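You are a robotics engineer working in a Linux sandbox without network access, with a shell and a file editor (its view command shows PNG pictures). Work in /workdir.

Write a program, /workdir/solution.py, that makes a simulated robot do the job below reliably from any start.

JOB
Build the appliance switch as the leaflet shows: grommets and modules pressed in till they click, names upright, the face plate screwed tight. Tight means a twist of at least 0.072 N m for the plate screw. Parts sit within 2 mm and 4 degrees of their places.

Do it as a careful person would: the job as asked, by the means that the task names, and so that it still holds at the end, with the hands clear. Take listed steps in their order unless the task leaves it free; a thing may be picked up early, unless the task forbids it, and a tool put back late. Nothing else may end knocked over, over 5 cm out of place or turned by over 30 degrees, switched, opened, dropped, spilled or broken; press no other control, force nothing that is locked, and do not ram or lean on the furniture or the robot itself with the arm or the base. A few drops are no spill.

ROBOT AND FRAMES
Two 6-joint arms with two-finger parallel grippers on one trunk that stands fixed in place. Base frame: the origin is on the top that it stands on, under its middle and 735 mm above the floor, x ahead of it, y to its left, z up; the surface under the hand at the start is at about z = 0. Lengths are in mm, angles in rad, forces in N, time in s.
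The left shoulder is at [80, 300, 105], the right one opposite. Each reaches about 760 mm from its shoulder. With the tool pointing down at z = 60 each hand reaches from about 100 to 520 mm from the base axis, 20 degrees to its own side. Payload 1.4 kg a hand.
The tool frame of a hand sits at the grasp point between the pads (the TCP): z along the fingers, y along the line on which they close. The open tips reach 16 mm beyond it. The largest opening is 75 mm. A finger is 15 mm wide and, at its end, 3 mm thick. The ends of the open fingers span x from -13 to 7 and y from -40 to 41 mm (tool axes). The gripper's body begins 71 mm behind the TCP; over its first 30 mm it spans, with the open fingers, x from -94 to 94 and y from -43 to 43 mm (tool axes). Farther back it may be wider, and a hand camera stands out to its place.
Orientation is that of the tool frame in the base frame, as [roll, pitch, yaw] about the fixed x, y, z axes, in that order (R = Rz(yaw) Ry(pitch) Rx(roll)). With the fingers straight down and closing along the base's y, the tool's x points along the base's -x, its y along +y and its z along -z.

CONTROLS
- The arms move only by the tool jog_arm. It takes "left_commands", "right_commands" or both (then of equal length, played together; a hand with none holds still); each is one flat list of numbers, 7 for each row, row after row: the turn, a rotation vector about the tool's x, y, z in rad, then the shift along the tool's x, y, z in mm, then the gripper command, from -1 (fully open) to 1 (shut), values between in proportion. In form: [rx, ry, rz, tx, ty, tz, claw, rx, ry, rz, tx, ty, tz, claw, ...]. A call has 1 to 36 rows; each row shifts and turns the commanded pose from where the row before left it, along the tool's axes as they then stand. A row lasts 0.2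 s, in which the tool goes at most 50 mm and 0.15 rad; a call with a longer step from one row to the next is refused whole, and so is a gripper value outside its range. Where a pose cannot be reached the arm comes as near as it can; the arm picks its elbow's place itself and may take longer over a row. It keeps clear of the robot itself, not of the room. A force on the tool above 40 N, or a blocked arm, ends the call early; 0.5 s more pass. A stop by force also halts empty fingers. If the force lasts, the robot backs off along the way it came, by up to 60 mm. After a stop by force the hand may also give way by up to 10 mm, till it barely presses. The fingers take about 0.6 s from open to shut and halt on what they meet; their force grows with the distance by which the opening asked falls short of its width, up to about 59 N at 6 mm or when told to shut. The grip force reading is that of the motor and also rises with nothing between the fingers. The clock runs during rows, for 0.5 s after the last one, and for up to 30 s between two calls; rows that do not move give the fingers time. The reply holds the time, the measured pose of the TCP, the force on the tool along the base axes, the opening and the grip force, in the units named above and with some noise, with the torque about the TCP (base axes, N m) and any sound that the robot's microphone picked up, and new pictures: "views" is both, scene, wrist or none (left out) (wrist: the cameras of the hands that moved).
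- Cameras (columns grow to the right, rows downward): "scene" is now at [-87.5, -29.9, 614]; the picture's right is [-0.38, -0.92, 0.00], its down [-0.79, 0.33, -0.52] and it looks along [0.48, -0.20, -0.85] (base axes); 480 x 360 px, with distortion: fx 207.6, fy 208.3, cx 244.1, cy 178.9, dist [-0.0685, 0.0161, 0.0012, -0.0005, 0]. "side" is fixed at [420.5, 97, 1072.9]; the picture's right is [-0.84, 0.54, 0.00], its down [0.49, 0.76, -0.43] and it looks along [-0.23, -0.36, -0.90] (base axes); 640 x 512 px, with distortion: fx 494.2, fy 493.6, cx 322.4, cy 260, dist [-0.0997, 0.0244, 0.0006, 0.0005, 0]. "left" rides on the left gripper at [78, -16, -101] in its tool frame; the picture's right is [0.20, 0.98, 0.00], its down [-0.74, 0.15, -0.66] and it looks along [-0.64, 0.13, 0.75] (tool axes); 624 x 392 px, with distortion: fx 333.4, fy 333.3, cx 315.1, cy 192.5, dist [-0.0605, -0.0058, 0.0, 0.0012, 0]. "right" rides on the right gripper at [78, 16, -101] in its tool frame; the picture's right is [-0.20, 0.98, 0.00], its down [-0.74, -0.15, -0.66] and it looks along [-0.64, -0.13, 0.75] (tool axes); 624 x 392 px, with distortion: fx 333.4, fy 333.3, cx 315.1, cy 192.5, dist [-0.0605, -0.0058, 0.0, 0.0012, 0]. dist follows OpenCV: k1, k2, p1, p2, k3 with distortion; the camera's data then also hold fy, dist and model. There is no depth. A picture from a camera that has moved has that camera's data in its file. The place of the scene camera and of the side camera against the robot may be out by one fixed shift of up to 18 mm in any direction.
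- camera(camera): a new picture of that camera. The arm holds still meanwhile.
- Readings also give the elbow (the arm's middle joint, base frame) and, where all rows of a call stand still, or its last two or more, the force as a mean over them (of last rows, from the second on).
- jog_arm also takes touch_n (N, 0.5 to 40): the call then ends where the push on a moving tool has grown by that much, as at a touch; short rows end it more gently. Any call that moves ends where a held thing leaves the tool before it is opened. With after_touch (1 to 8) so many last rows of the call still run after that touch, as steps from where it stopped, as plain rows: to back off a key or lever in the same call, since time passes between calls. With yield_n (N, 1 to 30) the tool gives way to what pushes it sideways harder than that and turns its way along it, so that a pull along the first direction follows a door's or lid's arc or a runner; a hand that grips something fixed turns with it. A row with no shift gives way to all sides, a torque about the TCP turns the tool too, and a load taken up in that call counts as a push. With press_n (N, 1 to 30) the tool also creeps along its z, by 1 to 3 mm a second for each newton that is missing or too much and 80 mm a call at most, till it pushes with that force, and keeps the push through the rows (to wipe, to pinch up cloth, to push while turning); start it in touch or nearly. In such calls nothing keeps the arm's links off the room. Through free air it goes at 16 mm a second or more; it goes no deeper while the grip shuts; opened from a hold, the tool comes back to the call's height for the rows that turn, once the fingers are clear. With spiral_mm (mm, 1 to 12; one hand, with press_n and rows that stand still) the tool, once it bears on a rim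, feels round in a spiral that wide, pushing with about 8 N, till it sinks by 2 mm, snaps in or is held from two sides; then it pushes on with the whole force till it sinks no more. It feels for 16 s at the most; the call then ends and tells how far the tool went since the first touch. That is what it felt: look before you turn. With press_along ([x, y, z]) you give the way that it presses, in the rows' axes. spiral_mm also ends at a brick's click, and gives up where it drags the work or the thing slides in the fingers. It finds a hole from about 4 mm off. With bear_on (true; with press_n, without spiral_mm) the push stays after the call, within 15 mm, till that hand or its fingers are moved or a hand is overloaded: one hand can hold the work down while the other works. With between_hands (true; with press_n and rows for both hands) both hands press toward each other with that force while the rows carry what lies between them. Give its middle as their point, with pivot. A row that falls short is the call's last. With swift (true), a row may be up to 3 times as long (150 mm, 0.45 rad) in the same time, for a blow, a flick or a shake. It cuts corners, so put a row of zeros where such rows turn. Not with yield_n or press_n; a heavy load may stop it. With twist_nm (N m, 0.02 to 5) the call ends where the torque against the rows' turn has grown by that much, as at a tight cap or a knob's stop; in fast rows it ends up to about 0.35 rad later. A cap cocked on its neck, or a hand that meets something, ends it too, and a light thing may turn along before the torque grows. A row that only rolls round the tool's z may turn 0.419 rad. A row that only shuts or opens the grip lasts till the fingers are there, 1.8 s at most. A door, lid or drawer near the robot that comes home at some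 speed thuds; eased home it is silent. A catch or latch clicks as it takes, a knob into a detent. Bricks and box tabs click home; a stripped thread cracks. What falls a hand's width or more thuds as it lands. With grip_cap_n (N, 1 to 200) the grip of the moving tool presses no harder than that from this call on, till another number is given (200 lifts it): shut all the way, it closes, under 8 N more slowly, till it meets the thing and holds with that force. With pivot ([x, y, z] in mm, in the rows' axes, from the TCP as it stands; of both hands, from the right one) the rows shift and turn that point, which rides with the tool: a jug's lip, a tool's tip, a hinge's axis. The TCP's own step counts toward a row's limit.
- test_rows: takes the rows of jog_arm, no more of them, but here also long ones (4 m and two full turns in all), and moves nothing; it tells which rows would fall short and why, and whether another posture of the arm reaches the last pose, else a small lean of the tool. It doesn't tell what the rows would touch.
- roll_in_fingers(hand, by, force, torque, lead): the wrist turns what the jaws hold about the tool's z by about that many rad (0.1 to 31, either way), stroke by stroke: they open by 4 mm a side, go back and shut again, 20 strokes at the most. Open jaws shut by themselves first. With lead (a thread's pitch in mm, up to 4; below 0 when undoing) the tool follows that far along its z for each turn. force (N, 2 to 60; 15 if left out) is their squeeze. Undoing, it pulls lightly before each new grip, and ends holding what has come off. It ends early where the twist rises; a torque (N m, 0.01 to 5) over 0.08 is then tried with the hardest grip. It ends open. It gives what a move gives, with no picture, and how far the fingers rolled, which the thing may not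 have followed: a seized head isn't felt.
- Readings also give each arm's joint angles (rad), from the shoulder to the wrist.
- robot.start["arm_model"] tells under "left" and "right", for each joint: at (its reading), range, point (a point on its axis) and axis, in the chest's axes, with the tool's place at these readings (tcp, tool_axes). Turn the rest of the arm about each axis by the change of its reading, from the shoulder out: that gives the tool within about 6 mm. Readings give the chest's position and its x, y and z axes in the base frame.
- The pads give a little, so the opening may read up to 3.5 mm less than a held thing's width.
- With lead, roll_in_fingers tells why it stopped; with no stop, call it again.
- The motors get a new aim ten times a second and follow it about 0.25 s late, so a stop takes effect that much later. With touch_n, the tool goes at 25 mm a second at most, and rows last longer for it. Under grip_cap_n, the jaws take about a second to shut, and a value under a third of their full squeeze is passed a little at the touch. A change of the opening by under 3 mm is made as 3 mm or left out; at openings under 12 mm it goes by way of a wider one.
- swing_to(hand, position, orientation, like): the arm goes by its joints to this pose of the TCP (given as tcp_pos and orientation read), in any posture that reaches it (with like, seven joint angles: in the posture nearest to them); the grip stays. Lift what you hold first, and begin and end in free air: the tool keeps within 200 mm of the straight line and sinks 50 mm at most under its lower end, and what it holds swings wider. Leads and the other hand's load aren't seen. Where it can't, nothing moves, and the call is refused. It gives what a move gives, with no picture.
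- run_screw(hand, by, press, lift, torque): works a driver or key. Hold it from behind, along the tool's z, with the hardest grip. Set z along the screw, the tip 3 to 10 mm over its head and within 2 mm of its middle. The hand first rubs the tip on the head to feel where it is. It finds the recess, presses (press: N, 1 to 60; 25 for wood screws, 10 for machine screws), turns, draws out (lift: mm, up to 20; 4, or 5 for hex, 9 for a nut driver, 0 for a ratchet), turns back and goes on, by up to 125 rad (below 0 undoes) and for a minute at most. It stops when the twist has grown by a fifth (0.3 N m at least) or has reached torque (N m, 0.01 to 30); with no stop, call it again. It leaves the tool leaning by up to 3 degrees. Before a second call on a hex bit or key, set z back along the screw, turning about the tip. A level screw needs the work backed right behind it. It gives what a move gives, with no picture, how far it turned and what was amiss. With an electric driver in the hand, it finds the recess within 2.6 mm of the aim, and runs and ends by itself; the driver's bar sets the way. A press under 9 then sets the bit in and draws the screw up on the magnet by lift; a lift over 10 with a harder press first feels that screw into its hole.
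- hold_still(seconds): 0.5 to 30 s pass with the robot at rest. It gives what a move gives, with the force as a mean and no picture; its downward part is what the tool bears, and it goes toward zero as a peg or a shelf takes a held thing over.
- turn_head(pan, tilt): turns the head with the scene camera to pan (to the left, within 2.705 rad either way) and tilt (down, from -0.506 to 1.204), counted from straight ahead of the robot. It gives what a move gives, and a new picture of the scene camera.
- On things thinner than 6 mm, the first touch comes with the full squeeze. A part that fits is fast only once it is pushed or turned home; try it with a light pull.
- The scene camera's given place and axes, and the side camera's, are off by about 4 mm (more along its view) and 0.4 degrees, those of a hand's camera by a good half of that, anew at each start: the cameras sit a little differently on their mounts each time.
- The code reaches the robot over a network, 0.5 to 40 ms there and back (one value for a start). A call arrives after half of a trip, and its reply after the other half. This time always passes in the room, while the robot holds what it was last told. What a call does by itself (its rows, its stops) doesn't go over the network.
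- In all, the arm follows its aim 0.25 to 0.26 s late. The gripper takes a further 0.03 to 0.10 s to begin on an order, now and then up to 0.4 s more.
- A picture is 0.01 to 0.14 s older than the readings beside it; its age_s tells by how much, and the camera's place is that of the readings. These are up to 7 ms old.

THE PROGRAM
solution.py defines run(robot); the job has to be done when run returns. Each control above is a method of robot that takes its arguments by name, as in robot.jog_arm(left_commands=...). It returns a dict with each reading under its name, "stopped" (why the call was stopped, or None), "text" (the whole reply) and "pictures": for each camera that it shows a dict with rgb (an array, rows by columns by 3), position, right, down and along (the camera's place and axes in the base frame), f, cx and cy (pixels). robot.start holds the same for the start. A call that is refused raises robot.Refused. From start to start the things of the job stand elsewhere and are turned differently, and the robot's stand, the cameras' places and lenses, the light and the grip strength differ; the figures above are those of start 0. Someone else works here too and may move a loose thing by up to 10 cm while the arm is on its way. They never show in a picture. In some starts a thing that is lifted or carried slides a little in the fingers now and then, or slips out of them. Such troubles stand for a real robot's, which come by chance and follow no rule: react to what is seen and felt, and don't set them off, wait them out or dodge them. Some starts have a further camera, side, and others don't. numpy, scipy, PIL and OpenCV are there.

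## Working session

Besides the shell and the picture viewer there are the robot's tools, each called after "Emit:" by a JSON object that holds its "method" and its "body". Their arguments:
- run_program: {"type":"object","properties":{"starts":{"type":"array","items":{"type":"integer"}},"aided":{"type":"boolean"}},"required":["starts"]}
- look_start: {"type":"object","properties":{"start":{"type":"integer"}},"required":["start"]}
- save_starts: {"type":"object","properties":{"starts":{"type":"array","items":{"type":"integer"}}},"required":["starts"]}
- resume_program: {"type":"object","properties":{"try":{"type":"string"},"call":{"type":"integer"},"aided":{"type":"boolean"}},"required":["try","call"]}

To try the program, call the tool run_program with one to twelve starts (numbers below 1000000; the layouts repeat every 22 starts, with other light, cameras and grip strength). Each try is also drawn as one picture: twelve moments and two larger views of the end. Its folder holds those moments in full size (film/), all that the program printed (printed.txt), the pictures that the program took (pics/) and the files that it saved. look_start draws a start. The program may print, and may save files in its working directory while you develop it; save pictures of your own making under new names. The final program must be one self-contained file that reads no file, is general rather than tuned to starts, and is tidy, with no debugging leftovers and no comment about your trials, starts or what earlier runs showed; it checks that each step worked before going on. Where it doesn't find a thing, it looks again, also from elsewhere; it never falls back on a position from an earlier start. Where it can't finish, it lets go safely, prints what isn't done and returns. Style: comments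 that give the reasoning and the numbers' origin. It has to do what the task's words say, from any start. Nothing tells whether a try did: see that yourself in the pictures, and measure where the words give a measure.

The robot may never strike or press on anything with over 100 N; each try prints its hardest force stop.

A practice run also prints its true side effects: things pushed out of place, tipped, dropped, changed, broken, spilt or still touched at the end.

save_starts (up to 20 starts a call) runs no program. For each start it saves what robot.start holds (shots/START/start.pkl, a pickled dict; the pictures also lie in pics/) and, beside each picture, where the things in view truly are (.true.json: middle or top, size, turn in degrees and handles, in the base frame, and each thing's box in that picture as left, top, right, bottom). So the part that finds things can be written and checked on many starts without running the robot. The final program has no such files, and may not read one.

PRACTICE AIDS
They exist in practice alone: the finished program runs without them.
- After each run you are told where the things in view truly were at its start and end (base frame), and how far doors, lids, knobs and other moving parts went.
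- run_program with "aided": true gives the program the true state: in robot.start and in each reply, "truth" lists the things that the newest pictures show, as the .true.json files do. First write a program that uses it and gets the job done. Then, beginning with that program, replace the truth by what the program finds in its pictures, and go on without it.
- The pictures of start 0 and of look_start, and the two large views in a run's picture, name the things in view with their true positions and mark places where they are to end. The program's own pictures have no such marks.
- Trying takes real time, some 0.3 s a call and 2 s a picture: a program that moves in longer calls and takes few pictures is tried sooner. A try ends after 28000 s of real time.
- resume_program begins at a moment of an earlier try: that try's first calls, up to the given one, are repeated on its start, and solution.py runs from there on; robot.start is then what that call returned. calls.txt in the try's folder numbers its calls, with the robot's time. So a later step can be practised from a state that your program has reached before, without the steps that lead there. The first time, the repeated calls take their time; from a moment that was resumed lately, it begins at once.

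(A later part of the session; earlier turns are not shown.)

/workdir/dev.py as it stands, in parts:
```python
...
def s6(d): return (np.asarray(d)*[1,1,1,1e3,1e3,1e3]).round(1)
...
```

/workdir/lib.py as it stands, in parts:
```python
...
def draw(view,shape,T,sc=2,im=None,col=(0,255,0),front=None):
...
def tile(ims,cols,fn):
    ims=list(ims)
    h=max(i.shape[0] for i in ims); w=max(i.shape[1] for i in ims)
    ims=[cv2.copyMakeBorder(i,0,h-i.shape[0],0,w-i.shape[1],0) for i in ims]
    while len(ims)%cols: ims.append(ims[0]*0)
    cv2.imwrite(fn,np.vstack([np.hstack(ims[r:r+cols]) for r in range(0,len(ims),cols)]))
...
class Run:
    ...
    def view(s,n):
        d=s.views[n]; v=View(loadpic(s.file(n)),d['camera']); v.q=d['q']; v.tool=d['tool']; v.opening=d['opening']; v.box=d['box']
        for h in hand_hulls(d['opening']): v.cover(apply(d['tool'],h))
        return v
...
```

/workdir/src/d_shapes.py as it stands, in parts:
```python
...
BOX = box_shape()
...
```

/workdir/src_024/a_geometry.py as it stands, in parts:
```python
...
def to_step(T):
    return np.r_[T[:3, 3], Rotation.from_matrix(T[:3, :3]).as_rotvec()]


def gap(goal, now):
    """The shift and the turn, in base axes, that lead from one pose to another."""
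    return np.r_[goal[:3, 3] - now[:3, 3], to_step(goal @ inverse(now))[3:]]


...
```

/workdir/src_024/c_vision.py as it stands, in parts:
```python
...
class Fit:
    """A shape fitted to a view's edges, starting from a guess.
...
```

```bash
cd /workdir && cat src/g_build.py
```

```text
# ---------------------------------------------------------------------------------------------
# The job
# ---------------------------------------------------------------------------------------------

SCREW_SLOTS = (20, -20)     # y of the screws in their block
SCREW_FOOT = 11             # the height of their feet there
SCREW_PROUD = 5             # how far a head stands over the plate before it is turned
PITCH = 0.8                 # of an M5 thread
TWIST = 0.08                # N m: the 0.072 asked for, and a margin


class Step:
    """A part and its seat in the box's frame; entry is the height at which it starts to go in.

    Parts are held with the camera looking along their -y, so for a part that is alike either way
    round the seat's yaw says from which side the hand comes.
    """

    def __init__(self, title, kind, seat, entry, name=None):
        self.title, self.kind, self.seat, self.entry, self.name = title, kind, seat, entry, name
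        self.home = None            # where the part was taken from
        self.last = None            # where it left the fingers
        self.astray = None          # the part, if it has been seen to lie amiss since
        self.misses = 0             # how often it has stood on the rim
        self.shift = np.zeros(2)    # by how much its aim is corrected for that
        self.presses = 0
        self.turned = 0.0           # rad by which a screw has been turned in


def leaflet_steps():
    """The leaflet's steps, up to the screws standing in their holes."""
    # The fingers slope outward on the side away from the camera: that side faces the box's middle.
    steps = [Step(f"{side} grommet", GROMMETS, flat(*hole, FLOOR - FLANGE[0], yaw), FLOOR)
             for side, hole, yaw in zip(("left", "right"), HOLES, (0, np.pi))]
    steps += [Step(f"{side} yoke", YOKES, flat(x, 0, LEDGE, np.pi), RIM - 1)
              for side, x in zip(("top", "bottom"), ROWS)]
    # A row is filled toward the camera, so that no neighbour hides the next window.
    top = LEDGE + THICK
    for x, names in zip(ROWS, np.reshape(list(COLOURS), (2, 4)).tolist()):
        steps += [Step(f"{name} module", MODULES, flat(x, y, top - BEZEL[0]), top, name)
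                  for y, name in zip(WINDOWS[::-1], names[::-1])]
    steps += [Step("face plate", PLATES, flat(0, 0, RIM, np.pi), RIM + THICK)]
    return steps + [Step(f"{side} screw", SCREWS, flat(0, y, RIM, np.pi / 2 - 0.2), RIM + THICK)
                    for side, y in zip(("left", "right"), POSTS)]


class Builder:
    def __init__(self, robot):
        self.arm = Arm(robot, "right")
        self.eye = Eye(self.arm)
        self.table = Table(self.eye)
        self.steps = leaflet_steps()
        self.step = None            # the one in hand
        self.held = None            # its part's pose in the tool's frame
        self.slots = list(SCREW_SLOTS)

    def prepare(self):
        self.arm.anchor()
        self.eye.calibrate()
        self.table.survey()

    def persist(self, step, advance, tries=12):
        """Calls advance until it says that the step is done, and gets clear after each failure."""
        self.step, failures = step, 0
        for _ in range(3 * tries):
            try:
                if advance():
                    return
            except Failed as trouble:
                print(f"{step.title}: {trouble}")
                failures += 1
                self.get_clear()
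                if failures == tries:
                    break
                if failures % 5 == 0 and self.holds() and step.kind is not SCREWS:
                    self.put_back()                 # the next grip may be a better one
        raise Failed(f"{step.title}: given up")

    def fit_part(self, step):
        def advance():
            """Does what is next, going by what the fingers hold and the camera sees."""
            if self.holds():
                self.insert()
            elif step.last is not None and self.sits():
                return True
            elif step.kind is SCREWS:
                self.pick_screw()
            else:
                self.pick()

        self.arm.heard = ""
        self.persist(step, advance)
        if step.kind is not SCREWS:
            self.table.built = Shape((self.table.built, np.eye(4)), (step.kind.shape, step.seat))
        if step.name:
            self.table.names.remove(step.name)

    def grips(self):
        """Whether the opening suits the part. The pads give, so it reads up to 3.5 mm too narrow."""
        return self.arm.claw == 1 and -3.6 < self.arm.opening - self.step.kind.width < 1.5

    def holds(self):
        return self.held is not None and self.grips()

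    def part(self):
        return self.arm.tool @ self.held

    def rise(self, height=105):
        arm = self.arm
        if arm.tool[2, 3] < height - 5:
            arm.move(arm.leaned(moved(arm.tool, z=12)), pace=10, learn=False)
            arm.move(arm.leaned(at_height(arm.tool, max(height, arm.tool[2, 3]))))

    def get_clear(self):
        """After a failure. A part may also slip out on the way up, so that is tried again."""
        for _ in range(3):
            if self.held is not None and not self.grips():
                self.step.last, self.held = self.part(), None
            try:
                self.rise()
                return self.arm.anchor()
            except (Failed, self.arm.robot.Refused) as trouble:
                print(f"On the way up: {trouble}")
        raise Failed("the hand does not come clear")

    def let_go(self, room):
        self.step.last, self.held = self.part(), None
        self.arm.grip(self.step.kind.width + 2 * room)
        self.rise(110)

    def put_back(self):
        """Sets the held part down where it was taken from."""
        arm, step = self.arm, self.step
        down = arm.leaned(step.home @ inverse(self.held))
        arm.travel(moved(down, z=25))
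        arm.move(moved(down, z=3), pace=10)
        arm.sink(arm.tool[2, 3] - down[2, 3] + 1.5)
        self.let_go(5)
        step.last = None

    # ----- taking parts -----

    def grasps(self, thing):
        """All ways to take a thing, the plainest first: (cost, its pose, the tool's in that, opening).

        The thing's frame is turned so that the camera looks along its y.
        """
        arm, kind = self.arm, thing.kind
        bearing = np.arctan2(*(thing.pose[:2, 3] - arm.axis)[::-1])
        # Only on the rack can the fingertips reach below a part.
        tips = kind.tips if abs(thing.pose[2, 3] - RAILS) < 9 else max(kind.tips, 2.5)
        sides = (-1, 1) if kind is MODULES else (-1,)
        leans = (-0.4, -0.25, -0.1, 0, 0.1, 0.2, 0.3, 0.4, 0.5, 0.6)
        # A lean across the pads tips the part as they shut, which a screw in its hole won't do.
        cants = (0,) if kind is SCREWS else (0, -0.08, 0.08, -0.16, 0.16)
        # Close to the arm's foot the hand stays to one side, and one finger draws the part over.
        asides = (0, -7, 7, -13, 13) if kind in SMALL and arm.reach(thing.pose) < 170 else (0,)
        options = []
        for k, side, lean, cant, aside, room in itertools.product(
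                range(kind.turns), sides, leans, cants, asides, (7, 4.5)):
            T = thing.pose @ flat(yaw=2 * np.pi * k / kind.turns)
            hold = hand_at(aside, 0, tips, side * np.pi / 2, lean) @ pose(rotation=turn([cant, 0, 0]))
            cost = (abs(wrap(yaw_of(T) + side * np.pi / 2 - bearing)) + 3 * (side > 0) + 0.4 * (7 - room)
                    + 4 * abs(lean - 0.3 * (kind is SCREWS)) + 15 * abs(cant) + 0.2 * abs(aside))
            options.append((cost, T, hold @ pose((0, 0, -TIPS)), min(75, kind.width + 2 * (room + abs(aside)))))
        return sorted(options, key=lambda option: option[0])

    def plan_grasp(self, thing):
        """The plainest grasp that is in reach and clear of everything else: (hold, opening)."""
        arm, blocks = self.arm, self.table.work().blocks + self.table.obstacles(but=thing)
        best, plan = -np.inf, None
        for cost, T, hold, opening in self.grasps(thing):
            if -cost < best:
                break
            if arm.joints_for(T @ hold, margin=0.035) is None:
                continue
            try:
                way, points = arm.way_out(T @ hold, 105), hand_points(opening)
                way += [pose((a[:3, 3] + b[:3, 3]) / 2, b[:3, :3]) for a, b in zip(way, way[1:])]
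                # A move ends up to 3 mm off, so each millimetre less than that weighs heavily.
                merit = min(clearance(np.vstack([apply(tool, points) for tool in way]), blocks) - 3.5, 0) - cost
                if merit > best and arm.keeps_off_itself(T @ hold):
                    best, plan = merit, (T, hold, opening)
            except Failed:
                continue
        if plan is None:
            raise Failed(f"the {thing.kind.name} is out of reach")
        thing.pose = plan[0]
        self.arm.ask(plan[2])
        return plan[1]

    def shut_on(self, T):
        """Grips the part at T, and works out how it lies then: flat pads square it and centre it."""
        arm, kind, before = self.arm, self.step.kind, self.arm.opening
        arm.grip(0)
        if not self.grips():
            opening = arm.opening
            arm.grip(before)
            raise Failed(f"the fingers shut to {opening} mm, which is no {kind.name}")
        held = inverse(arm.tool) @ T
        pinch = apply(held, (0, 0, kind.tips + 4)) * [1, 0, 1]
        held[:3, :3] = turn(np.cross(held[:3, 0], [0, np.sign(held[1, 0]), 0])) @ held[:3, :3]
        self.held = pose(pinch, held[:3, :3]) @ pose((0, 0, -kind.tips - 4))
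        if self.step.home is None:
            self.step.home = self.part()

    def pick(self):
        """Comes down in stages and looks again at each, since the part may be moved meanwhile."""
        arm, table, step, kind = self.arm, self.table, self.step, self.step.kind
        thing = step.astray or table.find(kind, step.name)
        hold = self.plan_grasp(thing)
        arm.travel(moved(thing.pose @ hold, z=45))
        view = self.eye.look()
        table.confirm(thing, view, 30 if kind in FLAT else 15)
        if kind in SMALL:
            table.scan(view, SMALL)
        hold = self.plan_grasp(thing)
        over = arm.leaned(moved(thing.pose @ hold, z=kind.size[2] - kind.tips + 8))
        if np.linalg.norm(gap(over, arm.tool)[3:]) > 0.5:
            arm.travel(over)
        else:
            arm.move(over)
        table.confirm(thing, self.eye.look(), 6)
        if step.name and not step.astray and table.choose(kind, step.name) is not thing:
            raise Failed("from close by, the module has another colour")
        grasp = arm.leaned(thing.pose @ hold)
        arm.move(at_height(grasp, (grasp[2, 3] + over[2, 3]) / 2), moved(grasp, z=1), pace=15)
        # A grip that is too deep would stand on the yoke before the module has clicked.
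        for _ in range(3):
            arm.level((thing.pose @ hold)[2, 3])
            table.confirm(thing, self.eye.look(), 3)
            if abs(gap(thing.pose @ hold, arm.tool)[2]) < 1.2:
                break
        self.shut_on(thing.pose)
        table.forget(thing)
        step.last = step.astray = None
        if not self.nearly_home():
            arm.move(arm.leaned(moved(arm.tool, z=30)), pace=20)
            self.see_held(self.eye.look(), first=True)

    def pick_screw(self):
        """Takes the next screw by its head. The block's edges show where it stands."""
        arm, table = self.arm, self.table
        if not self.slots:
            raise Failed("no screw is left in the block")
        block = table.find(BLOCKS)
        block.pose = flat(*block.pose[:3, 3], wrap(yaw_of(block.pose) - yaw_of(table.layout), np.pi)
                          + yaw_of(table.layout))
        screw = Thing(SCREWS, block.pose @ pose((0, self.slots[0], SCREW_FOOT)))
        hold = self.plan_grasp(screw)
        slot = inverse(block.pose) @ screw.pose
        arm.travel(moved(screw.pose @ hold, z=40))
        table.confirm(block, self.eye.look(), 15)
        arm.move(arm.leaned(moved(block.pose @ slot @ hold, z=12)))
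        # The finger that comes first tips the screw, and the pads keep it so: the hand is centred.
        for round_ in range(3):
            table.confirm(block, self.eye.look(), 6)
            before = arm.aim
            arm.settle(block.pose @ slot @ hold, (0, 0, TIPS), 0.5, 9, afresh=round_ == 0)
            if arm.aim is before:
                break
        arm.level((block.pose @ slot @ hold)[2, 3], 0.6)
        table.confirm(block, self.eye.look(), 3)
        self.shut_on(block.pose @ slot)
        self.slots.pop(0)
        self.step.last = None
        arm.move(arm.leaned(moved(arm.tool, z=12)), pace=6, learn=False)
        arm.move(arm.leaned(moved(arm.tool, z=28)), pace=15)
        self.see_held(self.eye.look(), first=True)

    def see_held(self, view, first=False):
        """Finds the part in the fingers, where it may have slid or swung about the pads."""
        kind, work = self.step.kind, self.table.work()
        if not self.holds():
            raise Failed(f"the {kind.name} has left the fingers")
        pinch = pose((0, 0, kind.tips + 4))
        shape, guess = Shape((kind.shape, inverse(pinch))), self.part() @ pinch
        # The pads leave a part no play across them, but a screw's head is too low to be squared.
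        crooked = np.arange(-0.2, 0.21, 0.1) if kind is SCREWS else [0]
        loose = [0.5, 1, 1.5, 0.03, 0.06 if kind is SCREWS else 0.015, 0.015]

        def fits(steps, spread):
            return [Fit(view, shape, guess @ from_step(np.array(step, float)), spread, front=work) for step in steps]

        fit = max(fits([(0, 0, 0, 0, b, 0) for b in crooked], loose) if first else
                  fits([np.zeros(6)], [0.15, 0.3, 0.8, 0.01, 0.005, 0.005]), key=lambda fit: fit.match)
        if fit.match < 0.75:
            slides = itertools.product([0], (0, -3, 3), (0, -3, -6, -9), (0, -0.2, 0.2), crooked[::2], [0])
            other = max(fits(slides, loose), key=lambda fit: fit.match)
            fit = other if other.match > max(fit.match + 0.1, 0.75) else fit
        if fit.match > 0.6:
            self.held = inverse(self.arm.tool) @ fit.pose @ inverse(pinch)
        elif kind is not SCREWS:                    # brass does not always show against brass
            raise Failed(f"the {kind.name} does not show in the fingers as it was taken")

    # ----- putting them in -----

    def see_box(self, view, part):
        """The box's pose as this view has it. Close up that beats the calibration by a millimetre."""
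        eye, front = self.eye, Shape((self.step.kind.shape, part))
        fit = max((Fit(view, self.table.built, eye.box, [spread] * 3 + [spread / 250] * 3, reaches, front)
                   for spread, reaches in ((1.5, (6, 4, 3, 2)), (3, (12, 8, 6, 4, 3, 2)))),
                  key=lambda fit: fit.match)
        if fit.match < 0.55:
            self.rise(120)
            eye.find_box_again(self.table.built)
            raise Failed("the box was not where it had been")
        if self.step.kind is not SCREWS:
            return fit.pose
        # A screw has to pass the plate, which has some play on the box.
        modules = Shape(*[(MODULE, fit.pose @ step.seat) for step in self.steps if step.name])
        plate = Fit(view, PLATE, fit.pose @ pose((0, 0, RIM)), [1, 1, 0.2, 1e-3, 1e-3, 0.01], (3, 2), modules)
        return plate.pose @ pose((0, 0, -RIM))

    def see_entry(self):
        """Looks at the held part and the box. Gives the pose at which the part starts to go in."""
        view = self.eye.look()
        self.see_held(view)
        return self.see_box(view, self.part()) @ at_height(self.step.seat, self.step.entry)

    def line_up(self):
        """Settles the held part over its entry, looking again until that changes nothing."""
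        arm, step = self.arm, self.step
        over = at_height(self.eye.box @ step.seat, step.entry + 14) @ inverse(self.held)
        arm.travel(over, 85 + max(step.kind.tips, 8) + TIPS)
        for round_ in range(4):
            entry, before = moved(self.see_entry(), *step.shift), arm.aim
            arm.settle(entry @ inverse(self.held), self.held[:3, 3], 0.35 if step.kind is SCREWS else 0.45,
                       above=8, afresh=round_ == 0)
            if arm.aim is before:
                break
        return entry

    def enter(self, entry):
        """Lowers the held part through its entry. The arm gives, so only a picture tells if it did."""
        arm, step, foot = self.arm, self.step, self.held[:3, 3]
        arm.sink(self.part()[2, 3] - entry[2, 3] + 4.5, foot)
        for rubs in (False, True):
            if rubs:                                # on the hole's wall, perhaps: a light push
                arm.ramp(arm.q + arm.sag + arm.lag_for([0, 0, -7], foot), 4)
            entry = self.see_entry()
            height = self.part()[2, 3] - entry[2, 3]
            if height < -2.2:
                return entry
        # A picture leaves the part's distance open. Its foot stands on the rim, which settles that;
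        # besides, the next tries go a little to either side along the line of sight.
        ray = self.part()[:3, 3] - (arm.tool @ self.eye.mount)[:3, 3]
        step.misses += 1
        aside = (0, -0.7, 0.7, 0, -1.4, 1.4)[step.misses % 6 - 1]
        step.shift = ray[:2] * (0.7 * np.clip(height, -2, 2) / ray[2] + aside / np.linalg.norm(ray[:2]))
        raise Failed("it stands on the rim")

    def press(self, seated, forces):
        """Pushes harder and harder, straight down, until there is a click."""
        arm, foot = self.arm, self.held[:3, 3]
        for force in forces:
            q = arm.joints_for(at_height(seated, arm.tool[2, 3]), arm.q)
            if q is None or (self.step.kind.clicks and "snap" in arm.heard):
                break
            arm.ramp(q + arm.sag + arm.lag_for([0, 0, -force], foot), 3)
        arm.ramp(arm.q + arm.sag, 3)

    def nearly_home(self):
        """Whether the held part only wants a harder push."""
        off = gap(self.part(), self.eye.box @ self.step.seat)
        return self.step.kind.clicks and np.linalg.norm(off[:2]) < 5 and off[2] < 5

    def insert(self):
        arm, step, kind = self.arm, self.step, self.step.kind
        if self.nearly_home():
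            entry = self.see_entry()
        elif kind is PLATES:
            # The fingertips would stand on the modules, so the plate is let go just over them.
            entry = self.line_up()
            arm.sink(arm.tool[2, 3] - TIPS - entry[2, 3] - 1, self.held[:3, 3])
            return self.let_go(1.5)
        else:
            entry = self.enter(self.line_up())
        # From here on the part is not to be pulled: the box would come up with it.
        try:
            seated = moved(entry, z=step.seat[2, 3] - step.entry) @ inverse(self.held)
            arm.move(seated, pace=8, learn=False)
            step.presses += 1
            self.press(seated, range(11, 36, 4) if kind.clicks else [5])
        finally:
            self.let_go(5.5 if kind is SCREWS else 3)

    def sits(self):
        """Whether the part that has left the fingers is home. If it lies amiss, that is noted."""
        step, kind = self.step, self.step.kind
        seat = self.eye.box @ step.seat
        if kind is SCREWS:
            return step.presses > 0                 # it was seen to go in, and is felt when turned
        if kind.clicks and "snap" in self.arm.heard:
            return True
        step.astray = None
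        for turned in (0, 0.5, -0.5):
            if turned or apart(self.arm.tool, seat) > 20:
                self.arm.travel(seat @ hand_at(0, 10, 110 - seat[2, 3], turned - np.pi / 2))
            view = self.eye.look()
            box = self.see_box(view, seat)
            fits = [Fit(view, kind.shape, moved(box @ step.seat, z=high), [2, 2, 3, 0.04, 0.04, 0.05],
                        front=Shape((self.table.built, box))) for high in (0, 4, 8, 12, 17)]
            fit = max(fits, key=lambda fit: fit.match + 0.05 * (fit is fits[0]))
            if fit.match < SURE - 0.06:
                continue
            off = gap(fit.pose, box @ step.seat)
            # 2 mm and 4 degrees are allowed; a picture is good to half of that, and less in height.
            if np.linalg.norm(off[:2]) < 2.2 and off[2] < 2.8 and abs(off[3:]).max() < 0.06:
                if not kind.clicks:
                    return True
                if step.presses >= 3:
                    print(f"{step.title}: in its place after three hard pushes, but no click was heard")
                    return True
            step.astray = Thing(kind, fit.pose)
        print(f"{step.title}: it is not home yet")
        return False

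    # ----- tightening -----

    def tighten(self):
        """Turns a screw in by its head, stroke by stroke, until the twist is reached."""
        arm, step = self.arm, self.step
        arm.ask(22)
        seat = self.eye.box @ step.seat
        bearing = np.arctan2(*(seat[:2, 3] - arm.axis)[::-1])
        first, last = bearing + 1.35, bearing - 1.45        # as much as goes into one call
        arm.travel(hand_at(*seat[:2, 3], 110, bearing))
        hole = apply(self.see_box(self.eye.look(), seat) @ step.seat, (0, 0, THICK))

        def over(yaw, height):
            return hand_at(*hole[:2], hole[2] + TIPS + height, yaw)

        # The head is only 4 mm high, so the plate's height is taken by touch.
        arm.move(over(first, 12))
        arm.settle(over(first, 0), (0, 0, TIPS), 0.7, 11)
        arm.level(over(first, 2)[2, 3])
        arm.sink(4)
        arm.ramp(arm.q + arm.sag + arm.lag_for([0, 0, -4]), 3)
        arm.ramp(arm.q + arm.sag, 2)
        touch = arm.tool[2, 3] - TIPS - hole[2]
        if abs(touch) > 4:
            raise Failed("the fingertips do not meet the plate beside the screw")
        hole[2] += touch
        stops = 0
        for _ in range(26):
            proud = SCREW_PROUD - PITCH * step.turned / (2 * np.pi)
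            height = 0.7 if stops else max(proud - 2, 0.7)
            # The wrist is led into the stroke's direction first, or its friction would count as twist.
            arm.move(over(first + 0.2, height + 1.5), over(first, height + 1))
            arm.level(over(first, height)[2, 3], 0.5)
            arm.grip(0)
            roll = arm.q[5]
            try:
                if not self.grips():
                    raise Failed(f"the fingers shut to {arm.opening} mm, which is no screw's head")
                # A stop may come from the arm's own friction, so it has to come again, and more
                # often if the thread is not yet used up.
                if stops >= (2 if proud < 1 else 5):
                    # A last stroke in which the pads slip leaves all the twist that they can give.
                    arm.move(over(first - 1.2, height), pace=20, learn=False)
                    return True
                arm.move(over(last, height - 0.3), learn=False, twist_nm=TWIST)
                stops = 0
            except Failed as trouble:
                if "torque" in str(trouble):
                    stops += 1
                elif "left the tool" not in str(trouble):
                    raise
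            finally:
                step.turned += abs(arm.q[5] - roll)
                arm.grip(22)
        raise Failed("the twist does not rise")

    def screw_tight(self, step):
        self.persist(step, self.tighten, 4)
        self.get_clear()

    def withdraw(self):
        """Ends with an empty, open hand, over the table and clear of the work."""
        arm = self.arm
        if self.holds():
            self.put_back()
        self.rise(120)
        arm.ask(75)
        arm.travel(hand_at(*(arm.axis + 280 * heading(-1.1)), 140, -1.1), 120)


def run(robot):
    builder = Builder(robot)
    jobs = [("finding the things", builder.prepare)]
    jobs += [(step.title, partial(builder.fit_part, step)) for step in builder.steps]
    jobs += [(f"tightening the {step.title}", partial(builder.screw_tight, step))
             for step in builder.steps if step.kind is SCREWS]
    try:
        while jobs:
            jobs[0][1]()
            jobs.pop(0)
        print("The switch is built.")
    except (Failed, robot.Refused) as trouble:
        print(f"Stopped: {trouble}. Not done: {', '.join(title for title, _ in jobs)}.")
    try:
        builder.withdraw()
    except (Failed, robot.Refused) as trouble:
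        print(f"The hand could not be withdrawn: {trouble}")
```

```bash
cd /workdir && cat dev.py dev2.py lib.py t13.py t21.py t22.py
```

```text
# ---- development wrapper
import pickle,time,traceback,builtins,sys,os
np.set_printoptions(suppress=True,precision=2,linewidth=200)
LOG=[];VIEWS=[];MOVES=[]
class Rec:
    def __init__(s,r): s._r=r; s.start=r.start; s.Refused=r.Refused; s.n=0; s.npic={}
    def __getattr__(s,name):
        f=getattr(s._r,name)
        def call(**kw):
            s.n+=1; rep=f(**kw)
            for k in rep.get('pictures',{}): s.npic[k]=s.npic.get(k,0)+1
            LOG.append((name,{k:v for k,v in kw.items() if 'commands' not in k},{k:v for k,v in rep.items() if k not in('pictures','text')})); return rep
        return call
_look=Eye.look
def look(s,*a,**k):
    v=_look(s,*a,**k); v.n=len(VIEWS)
    VIEWS.append(dict(side=s.arm.side,call=s.arm.robot.n,k=s.arm.robot.npic[s.arm.side],camera=v.camera,tool=s.arm.tool,q=s.arm.q,opening=s.arm.opening,box=s.box)); return v
Eye.look=look
_send=Arm.send
def send(s,aims,**k):
    q0=s.q; a0=s.aim
    try: _send(s,aims,**k)
    finally: MOVES.append((s.robot.n,q0,a0,s.aim,s.q,s.sag.copy(),len(aims)))
Arm.send=send
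def s6(d): return (np.asarray(d)*[1,1,1,1e3,1e3,1e3]).round(1)
T0=time.time()
def note(*a):
    t=next((r['time'] for n,k,r in LOG[::-1] if 'time' in r),0)
    NOTES.write(f'[{len(LOG)} v{len(VIEWS)-1} {t:.0f}s] '+' '.join(f'{x:.2f}' if isinstance(x,float) else str(x) for x in a)+'\n'); NOTES.flush()
_run=run
def run(robot):
    global NOTES
    NOTES=open('notes.txt','w')
    try: _run(Rec(robot))
    except Exception: print(traceback.format_exc()[-1500:]); note(traceback.format_exc())
    finally: pickle.dump(dict(log=LOG,views=VIEWS,moves=MOVES,real=(T0,time.time()),start={k:v for k,v in robot.start.items() if k!='pictures'}),open('log.pkl','wb'))

# ---- tracing
def things(name=''):
    t=next((r['truth'] for n,k,r in LOG[::-1] if r.get('truth')),[]); t=t['things'] if isinstance(t,dict) else t
    return [x for x in t if name in x['name']]
def trace(cls,name,fmt=None):
    f=getattr(cls,name)
    def g(s,*a,**k):
        try: r=f(s,*a,**k)
        except Failed as e:
            if not getattr(e,'told',0): note('  !!',name,str(e)[:150]); e.told=1
            raise
        if fmt:
            m=fmt(s,r,*a,**k)
            if m is not None: note(' ',name,*m)
        return r
    setattr(cls,name,g)
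FITS=[]
_fi=Fit.__init__
def fi(s,view,shape,guess,*a,**k): _fi(s,view,shape,guess,*a,**k); s.guess=guess; FITS.append(s); del FITS[:-8]
Fit.__init__=fi
def fs(f): return (f'{f.match:.2f}/{f.shown:.1f}',s6(gap(f.pose,f.guess)))
def bestfit(n): return fs(max(FITS[-n:],key=lambda f:f.match))
trace(Table,'confirm',lambda s,r,t,v,rad:(t.kind.name,*bestfit(2),t.colours[-1] if t.colours else ''))
trace(Table,'survey',lambda s,r:[f'\n      {t.kind.name} {t.pose[:3,3].round()} {np.degrees(yaw_of(t.pose)):.0f} m{t.match:.2f} '+(f'{min(COLOURS,key=t.unlike)} {min(map(t.unlike,COLOURS)):.2f} n{len(t.colours)}' if t.colours else '') for t in s.things])
trace(Eye,'calibrate',lambda s,r:('off',s.arm.offsets*1e3,'box',s6(to_step(s.box)),'mount',s6(to_step(inverse(MOUNT)@s.mount)),len(s.sightings)))
trace(Eye,'find_box_again',lambda s,r,*a:(s6(to_step(s.box)),))
trace(Builder,'plan_grasp',lambda s,r,t:(t.pose[:3,3].round(),'yaw %.0f'%np.degrees(wrap(yaw_of(t.pose@r)+np.pi)),'z',(r[:3,2]).round(2),'aside %.0f'%apply(r,(0,0,TIPS))[0],'open %.0f'%(37.5*(1-s.arm.claw)),'room %.1f'%clearance(apply(t.pose@r,hand_points(37.5*(1-s.arm.claw))),s.table.obstacles(t))))
trace(Builder,'shut_on',lambda s,r,t:(s.arm.opening,s.arm.reply['right_grip_force'],'held',s.held[:3,3].round(1),'off',(inverse(s.arm.tool)@t)[1,3]))
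_sh=Builder.see_held
def see_held(s,view,first=False):
    h=s.held; FITS.clear()
    try: _sh(s,view,first)
    except Failed as e: note('  !! see_held',str(e),[round(f.match,2) for f in FITS]); e.told=1; raise
    note('  see_held',f'{max(f.match for f in FITS):.2f} n{len(FITS)}',s6(to_step(inverse(h)@s.held)),s.arm.opening)
Builder.see_held=see_held
trace(Builder,'see_box',lambda s,r,*a,**k:([round(float(f.match),2) for f in FITS[-3 if s.step.kind is SCREWS else -2:]],s6(gap(r,s.eye.box))))
trace(Builder,'line_up',lambda s,r,*a:(s6(gap(s.part(),r)),'shift',s.step.shift))
trace(Builder,'see_entry',lambda s,r:(s6(gap(s.part(),r)),) if (s.part()-r)[2,3]<3 else None)
trace(Builder,'enter')
trace(Builder,'press',lambda s,r,S,f:(s6(gap(s.arm.tool,S)),s.arm.heard,'F',max(x[2]['right_ft_force'][2] for x in LOG[-4:] if 'right_ft_force' in x[2])))
trace(Builder,'sits',lambda s,r:(r,*(bestfit(5) if s.step.kind in FLAT or not r else ())))
trace(Arm,'send',lambda s,r,*a,**k:('heard',s.reply['heard']) if s.reply.get('heard','snap')!='snap' else ('stroke',s.opening,s.reply['right_grip_force'],'lag %.0f'%((s.aim-s.q-s.sag)[5]*1e3),s.tool[:3,3].round(1)) if 'twist_nm' in k else None)
for n in('pick','insert','pick_screw','tighten','put_back'): trace(Builder,n,lambda s,r,*a:('done',))
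_persist=Builder.persist
STATES={}
def persist(s,step,adv,*a,**k):
    title=('tighten ' if adv.__name__!='advance' else '')+step.title
    if RESUME:
        if title==_title: GO[0]=1
        if GO[0]!=1: return
    def strip(t): return (t.kind.name,{k:v for k,v in t.__dict__.items() if k!='kind'})
    STATES[title]=pickle.dumps(dict(call=s.arm.robot.n+RESUME.get('call',0),arm={k:v for k,v in s.arm.__dict__.items() if k in('offsets','sag','claw','aim','ring')},eye={k:v for k,v in s.eye.__dict__.items() if k!='arm'},things=[strip(t) for t in s.table.things],slots=s.slots,layout=s.table.layout))
    pickle.dump(STATES,open('states.pkl','wb')); note('==',title,'call',s.arm.robot.n+RESUME.get('call',0)); _persist(s,step,adv,*a,**k)
    if RESUME and title==_last: GO[0]=2
Builder.persist=persist
RESUME={}; GO=[0]
if os.path.exists('/workdir/resume.txt'):
    _d,_title,_last=(open('/workdir/resume.txt').read().strip().split('|')+[''])[:3]
    _S=pickle.load(open(f'/workdir/runs/{_d}/states.pkl','rb'))
    RESUME=pickle.loads(_S[_title] if _title in _S else _S['setting the '+_title])
    def prepare(s):
        s.arm.__dict__.update(RESUME['arm']); s.eye.__dict__.update(RESUME['eye']); s.slots=RESUME.get('slots',s.slots); s.table.layout=RESUME.get('layout',s.eye.box)
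        K={k.name:k for k in globals().values() if isinstance(k,Kind)}
        for k,d in RESUME['things']: t=Thing(K[k],None); t.__dict__.update(d); s.table.things.append(t)
    Builder.prepare=prepare
import glob as _g
for _f in sorted(_g.glob('/workdir/src/[a-z]_*.py')): exec(compile(open(_f).read(),_f,'exec'))
import pickle,time,json
np.set_printoptions(suppress=True,precision=2,linewidth=200)
def draw(view,shape,T,sc=2,im=None,col=(0,255,0),front=None):
    if im is None:
        im=(view.image[:,:,::-1]*255).astype(np.uint8).copy(); im[view.free==0]=im[view.free==0]//2+np.array([60,0,0],np.uint8)
        im=cv2.resize(im,None,fx=sc,fy=sc,interpolation=cv2.INTER_CUBIC)
    if shape is None: return im
    i=view.visible(shape,T,front)
    a=view.project(apply(T,shape.points[i]+shape.along[i]*.3));b=view.project(apply(T,shape.points[i]-shape.along[i]*.3))
    for p,q in zip(a,b): cv2.line(im,tuple((((p+.5)*sc-.5)*16).astype(int)),tuple((((q+.5)*sc-.5)*16).astype(int)),col,1,cv2.LINE_AA,4)
    return im
def tile(ims,cols,fn):
    ims=list(ims)
    h=max(i.shape[0] for i in ims); w=max(i.shape[1] for i in ims)
    ims=[cv2.copyMakeBorder(i,0,h-i.shape[0],0,w-i.shape[1],0) for i in ims]
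    while len(ims)%cols: ims.append(ims[0]*0)
    cv2.imwrite(fn,np.vstack([np.hstack(ims[r:r+cols]) for r in range(0,len(ims),cols)]))
class Fake:
    def __init__(s,start): s.start=start; s.pic=start['pictures']['right']
    def camera(s,camera): return {'pictures':{'right':s.pic}}
import glob,os
from geo import loadpic
class Run:
    def __init__(s,d):
        s.d=d if '/' in d else sorted(glob.glob(f'/workdir/runs/{d}*'))[-1]; s.__dict__.update(pickle.load(open(s.d+'/log.pkl','rb')))
    def file(s,n):
        v=s.views[n]; fs=[f for f in sorted(glob.glob(f"{s.d}/pics/*_{v['side']}.png"),key=lambda f:int(os.path.basename(f).split('_')[0])) ]
        return fs[v['k']-1+len(fs)-max(w['k'] for w in s.views if w['side']==v['side'])]
    def view(s,n):
        d=s.views[n]; v=View(loadpic(s.file(n)),d['camera']); v.q=d['q']; v.tool=d['tool']; v.opening=d['opening']; v.box=d['box']
        for h in hand_hulls(d['opening']): v.cover(apply(d['tool'],h))
        return v
def bundle(obs,mk,d,free,rounds=(3,2,2,1.5)):
    """obs: list of [view, guess, spread, front]; mk(d)->Shape"""
    d=dict(d); Ts=[o[1] for o in obs]
    for reach in rounds:
        sh=mk(d); ms=[]
        for o,T in zip(obs,Ts):
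            i=o[0].visible(sh,T,o[3]); ms.append((i,*o[0].edges(apply(T,sh.points[i]),sh.along[i]@T[:3,:3].T,reach)))
        for it in range(3):
            sh=mk(d); shs=[mk({**d,k:d[k]+.01}) for k in free]; nf=len(free); N=nf+6*len(obs); A=1e-3*np.eye(N); b=np.zeros(N); rs=[]
            for k,(o,T,(i,n,m,c)) in enumerate(zip(obs,Ts,ms)):
                f=lambda T,P:((o[0].project(apply(T,P[i]))-m)*n).sum(1)
                r=f(T,sh.points); J=np.zeros((len(r),nf+6)); ix=np.r_[:nf,nf+6*k:nf+6*k+6]
                for a,s2 in enumerate(shs): J[:,a]=(f(T,s2.points)-r)/.01
                for a,e in enumerate([.01]*3+[1e-4]*3): J[:,nf+a]=(f(T@from_step(np.eye(6)[a]*e),sh.points)-r)/e
                w=np.clip((c-.015)/.08,0,1)/(1+(r/(.2*reach))**2)/.16; A[np.ix_(ix,ix)]+=J.T@(J*w[:,None]); b[ix]+=J.T@(w*r); rs.append((i,r))
                p=1/np.square(o[2]); A[ix[nf:],ix[nf:]]+=p; b[ix[nf:]]+=p*to_step(inverse(o[1])@T)
            x=-np.linalg.solve(A,b)
            for a,k in enumerate(free): d[k]+=x[a]
            Ts=[T@from_step(x[nf+6*k:nf+6*k+6]) for k,T in enumerate(Ts)]
    print({k:round(float(d[k]),2) for k in free},'median miss',np.median(abs(np.concatenate([r for i,r in rs]))).round(2))
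    return d,Ts
def sheet(obs,Ts,sh,fn,sc,size,cols,n):
    ims=[]
    for o,T in list(zip(obs,Ts))[::max(1,len(obs)//n)][:n]:
        im=draw(o[0],sh,T,sc,front=o[3]); c=o[0].project(apply(T,sh.points)).mean(0)*sc; ims.append(cv2.getRectSubPix(im,size,(round(c[0]),round(c[1]))))
    tile(ims,cols,fn)
def s6(d): return (np.asarray(d)*[1,1,1,1e3,1e3,1e3]).round(1)
from lib import *
import sys
def truth_at(r,n):
    c=r.views[n]['call']; t=r.log[c-1][2].get('truth') or []
    return t['things'] if isinstance(t,dict) else t
NM={'oven':'oven','hob':'hob','hood':'hood','boiling':'tap','fridge':'fridge','freezer':'freezer','dishwasher':'dishes','wine':'wine'}
if __name__=='__main__':
  out=[]
  for d in sorted(glob.glob('runs/024_start*'))+sorted(glob.glob('runs/023_start*')):
    r=Run(d)
    for n in range(8,min(len(r.views),125)):
        tt=[x for x in truth_at(r,n) if 'switch module' in x['name'] and x['foot_top_z'][0]<2]
        if not tt or (n>17 and n%2): continue
        v=r.view(n); sh=v.box@inverse(flat(355,-295))
        for x in tt:
            T=sh@flat(*x['centre'][:2],0,np.radians(x['yaw']+90))
            px=v.project(apply(T,(0,0,28)))
            if not v.is_free(px[None])[0]: continue
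            if np.linalg.norm(v.camera[:3,3]-T[:3,3])>420: continue
            f=MODULES.fit(v,T)
            if f.match<.8 or f.shown<.6: continue
            c=rocker_colour(v,f.pose)
            if c is None: continue
            high=BEZEL[1]
            faces=[np.median(v.colours(apply(f.pose,[(xx+dx,y,high+z) for dx in(-1.5,1.5) for y in(-5,0,5)])),0) for xx,z in((-9,1.5),(1,3))]
            ends=[v.colours(apply(f.pose,[(xx,y,high) for y in range(-9,10,3)])) for xx in(-16.5,17)]
            out.append((d,n,NM[x['name'].split()[0]],c,faces,ends,np.linalg.norm(v.camera[:3,3]-T[:3,3])))
    print(d,len(out),flush=True)
  pickle.dump(out,open('col.pkl','wb'))
from t13 import *
r=Run('runs/024_start13'); steps=leaflet_steps()
mods=Shape(*[(s.kind.shape,s.seat) for s in steps if s.kind is MODULES])
built=Shape((BOX,np.eye(4)),*[(s.kind.shape,s.seat) for s in steps])
top=Shape((mods,np.eye(4)),(PLATE,pose((0,0,RIM))))
ims=[]
for n in (141,142,143,148,149,150,151,152,153,154,155,156,157,158):
    v=r.view(n); post=POSTS[0] if n<148 or n in(156,157) else POSTS[1]; P=v.box@pose((0,0,RIM)); sp=[1.5]*3+[.006]*3
    a=Fit(v,PLATE,P,sp); b=Fit(v,PLATE,P,sp,front=Shape((mods,v.box))); c=Fit(v,built,v.box,sp)
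    d=Fit(v,PLATE,c.pose@pose((0,0,RIM)),[1,1,.2,.001,.001,.01],(3,2),front=Shape((mods,c.pose)))
    h0=apply(P,(0,post,THICK)); hs=[apply(a.pose,(0,post,THICK)),apply(b.pose,(0,post,THICK)),apply(c.pose,(0,post,RIM+THICK)),apply(d.pose,(0,post,THICK))]
    print(n,*[f'{f.match:.2f} {(h-h0).round(1)}' for f,h in zip((a,b,c,d),hs)],sep=' | ')
    if n in(141,149,153,156):
        im=draw(v,built,c.pose,2); ims.append(im[60:700,250:1100])
tile(ims,2,'v/a.png')
from t13 import *
r=Run('runs/027_start13'); steps=leaflet_steps(); ims=[]
for n,k,nm in((8,0,'grommet'),(14,0,'grommet'),(21,1,'grommet'),(25,1,'grommet'),(50,4,'boiling'),(51,4,'boiling'),(57,4,'boiling'),(46,4,'boiling')):
    v=r.view(n); st=steps[k]; built=Shape((BOX,np.eye(4)),*[(s.kind.shape,s.seat) for s in steps[:k]])
    t=min((x for x in truth_at(r,n) if nm in x['name']),key=lambda x:np.linalg.norm(v.tool[:2,3]-x['centre'][:2]))
    G=v.tool@inverse(hand_at(0,0,st.kind.tips,-np.pi/2)@pose((0,0,-TIPS)))
    f=max((Fit(v,st.kind.shape,moved(G,z=z),[2,2,2,.02,.02,.02],(8,6,4,3,2),Shape((built,v.box))) for z in(-1,0,1)),key=lambda f:f.match)
    b=Fit(v,built,v.box,[1.5]*3+[.006]*3,front=Shape((st.kind.shape,f.pose)))
    print(n,t['centre'],t['foot_top_z'],t['tilt'],f'{f.match:.2f}',(inverse(b.pose)@f.pose)[:3,3].round(1),(inverse(v.tool)@f.pose)[:3,3].round(1),s6(gap(b.pose,v.box)),'sd',np.sqrt(np.diag(np.linalg.inv(f.known+np.diag([0,0,0,1e4,1e4,1e4]))))[:3])
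    im=draw(v,st.kind.shape,f.pose,4,front=Shape((built,v.box))); im=draw(v,built,b.pose,4,im,(0,0,255),Shape((st.kind.shape,f.pose))); c=v.project(apply(f.pose,(0,0,8)))*4
    ims.append(cv2.getRectSubPix(im,(480,440),(round(c[0]),round(c[1]))))
tile(ims,4,'v/a.png')
```

```bash
cd /workdir && for s in 37 39; do echo == $s; cat runs/028_start$s/notes.txt; cat runs/028_start$s/printed.txt; ls runs/028_start$s/pics | head -30; done
cat > t30.py <<'E'
from t13 import *
ims=[]
for s in (37,39):
    r=Run(f'runs/028_start{s}')
    for n in range(len(r.views)):
        v=r.view(n)
        if v.box is None: ims.append(draw(v,None,None,1)); continue
        f=Fit(v,BOX,v.box,[5]*3+[.03]*3,(12,8,6,4,3,2))
        print(s,n,round(f.match,2),round(f.shown,2),s6(gap(f.pose,v.box)),s6(to_step(v.box)))
        ims.append(draw(v,BOX,f.pose,1))
tile(ims,4,'v/a.png')
E
python3 t30.py
```

```text
== 37
[19 v7 36s]   !! calibrate the box does not show well enough to calibrate by
Stopped: the box does not show well enough to calibrate by. Not done: finding the things, left grommet, right grommet, top yoke, bottom yoke, tap module, hood module, hob module, oven module, wine module, dishes module, freezer module, fridge module, face plate, left screw, right screw, tightening the left screw, tightening the right screw.
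000_left.json
000_left.png
000_right.json
000_right.png
000_scene.json
000_scene.png
000_side.json
000_side.png
002_right.json
002_right.png
005_right.json
005_right.png
007_right.json
007_right.png
010_right.json
010_right.png
012_right.json
012_right.png
016_right.json
016_right.png
018_right.json
018_right.png
021_right.json
021_right.png
024_right.json
024_right.png
== 39
[19 v7 36s]   !! calibrate the box does not show well enough to calibrate by
Stopped: the box does not show well enough to calibrate by. Not done: finding the things, left grommet, right grommet, top yoke, bottom yoke, tap module, hood module, hob module, oven module, wine module, dishes module, freezer module, fridge module, face plate, left screw, right screw, tightening the left screw, tightening the right screw.
000_left.json
000_left.png
000_right.json
000_right.png
000_scene.json
000_scene.png
000_side.json
000_side.png
002_right.json
002_right.png
005_right.json
005_right.png
007_right.json
007_right.png
010_right.json
010_right.png
012_right.json
012_right.png
016_right.json
016_right.png
018_right.json
018_right.png
021_right.json
021_right.png
024_right.json
024_right.png
37 1 0.88 0.67 [-0.3 -5.4 -0.1  5.5 -6.2 -2.8] [ 349.4 -297.     0.     0.     0.   -31.7]
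37 2 0.54 0.48 [  0.4  -2.8   1.2  -1.7  46.8 -33.2] [ 350.1 -298.1    0.     0.     0.    21. ]
37 3 0.44 0.57 [  1.5   4.4   7.   68.4 -18.9  17.8] [ 350.1 -298.1    0.     0.     0.    21. ]
37 4 0.69 0.49 [ 1.8 -0.9  0.7  1.6 -1.  -0.5] [ 350.1 -298.1    0.     0.     0.    21. ]
37 5 0.51 0.56 [ 2.3  1.9  0.1 44.8 -2.   1.1] [ 351.8 -298.4    0.     0.     0.    12.6]
37 6 0.93 0.79 [ 2.3 -1.1  1.6 -6.3 -2.  -5.8] [ 351.8 -298.4    0.     0.     0.    12.6]
37 7 0.48 0.48 [ -2.4   0.8   3.   -0.9 -14.3  12.6] [ 353.  -298.1    0.     0.     0.    12.7]
39 1 0.55 0.62 [ -4.3   1.2   7.3 -39.6   8.5 -20.7] [ 346.1 -297.1    0.     0.     0.   -81. ]
39 2 0.55 0.47 [  1.    0.9   2.6  18.6   5.7 -10.5] [ 346.1 -297.1    0.     0.     0.   -81. ]
39 3 0.75 0.58 [  4.    2.2   1.5   6.7 -12.7   7.8] [ 346.1 -297.1    0.     0.     0.   -81. ]
39 4 0.6 0.49 [-0.5 -3.9  2.9  9.8 94.2 43.2] [ 348.3 -297.5    0.     0.     0.   -52.7]
39 5 0.51 0.54 [-7.1 -0.2  5.1 13.2 62.8 26.9] [ 374.3 -296.5    0.     0.     0.  -161.1]
39 6 0.52 0.78 [  7.4  -1.7   5.6 -25.4  -5.7 -15.7] [ 374.3 -296.5    0.     0.     0.  -161.1]
39 7 0.44 0.47 [ 2.2 -0.3  0.7  3.2 21.4 -9.4] [ 374.3 -296.5    0.     0.     0.  -161.1]
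```

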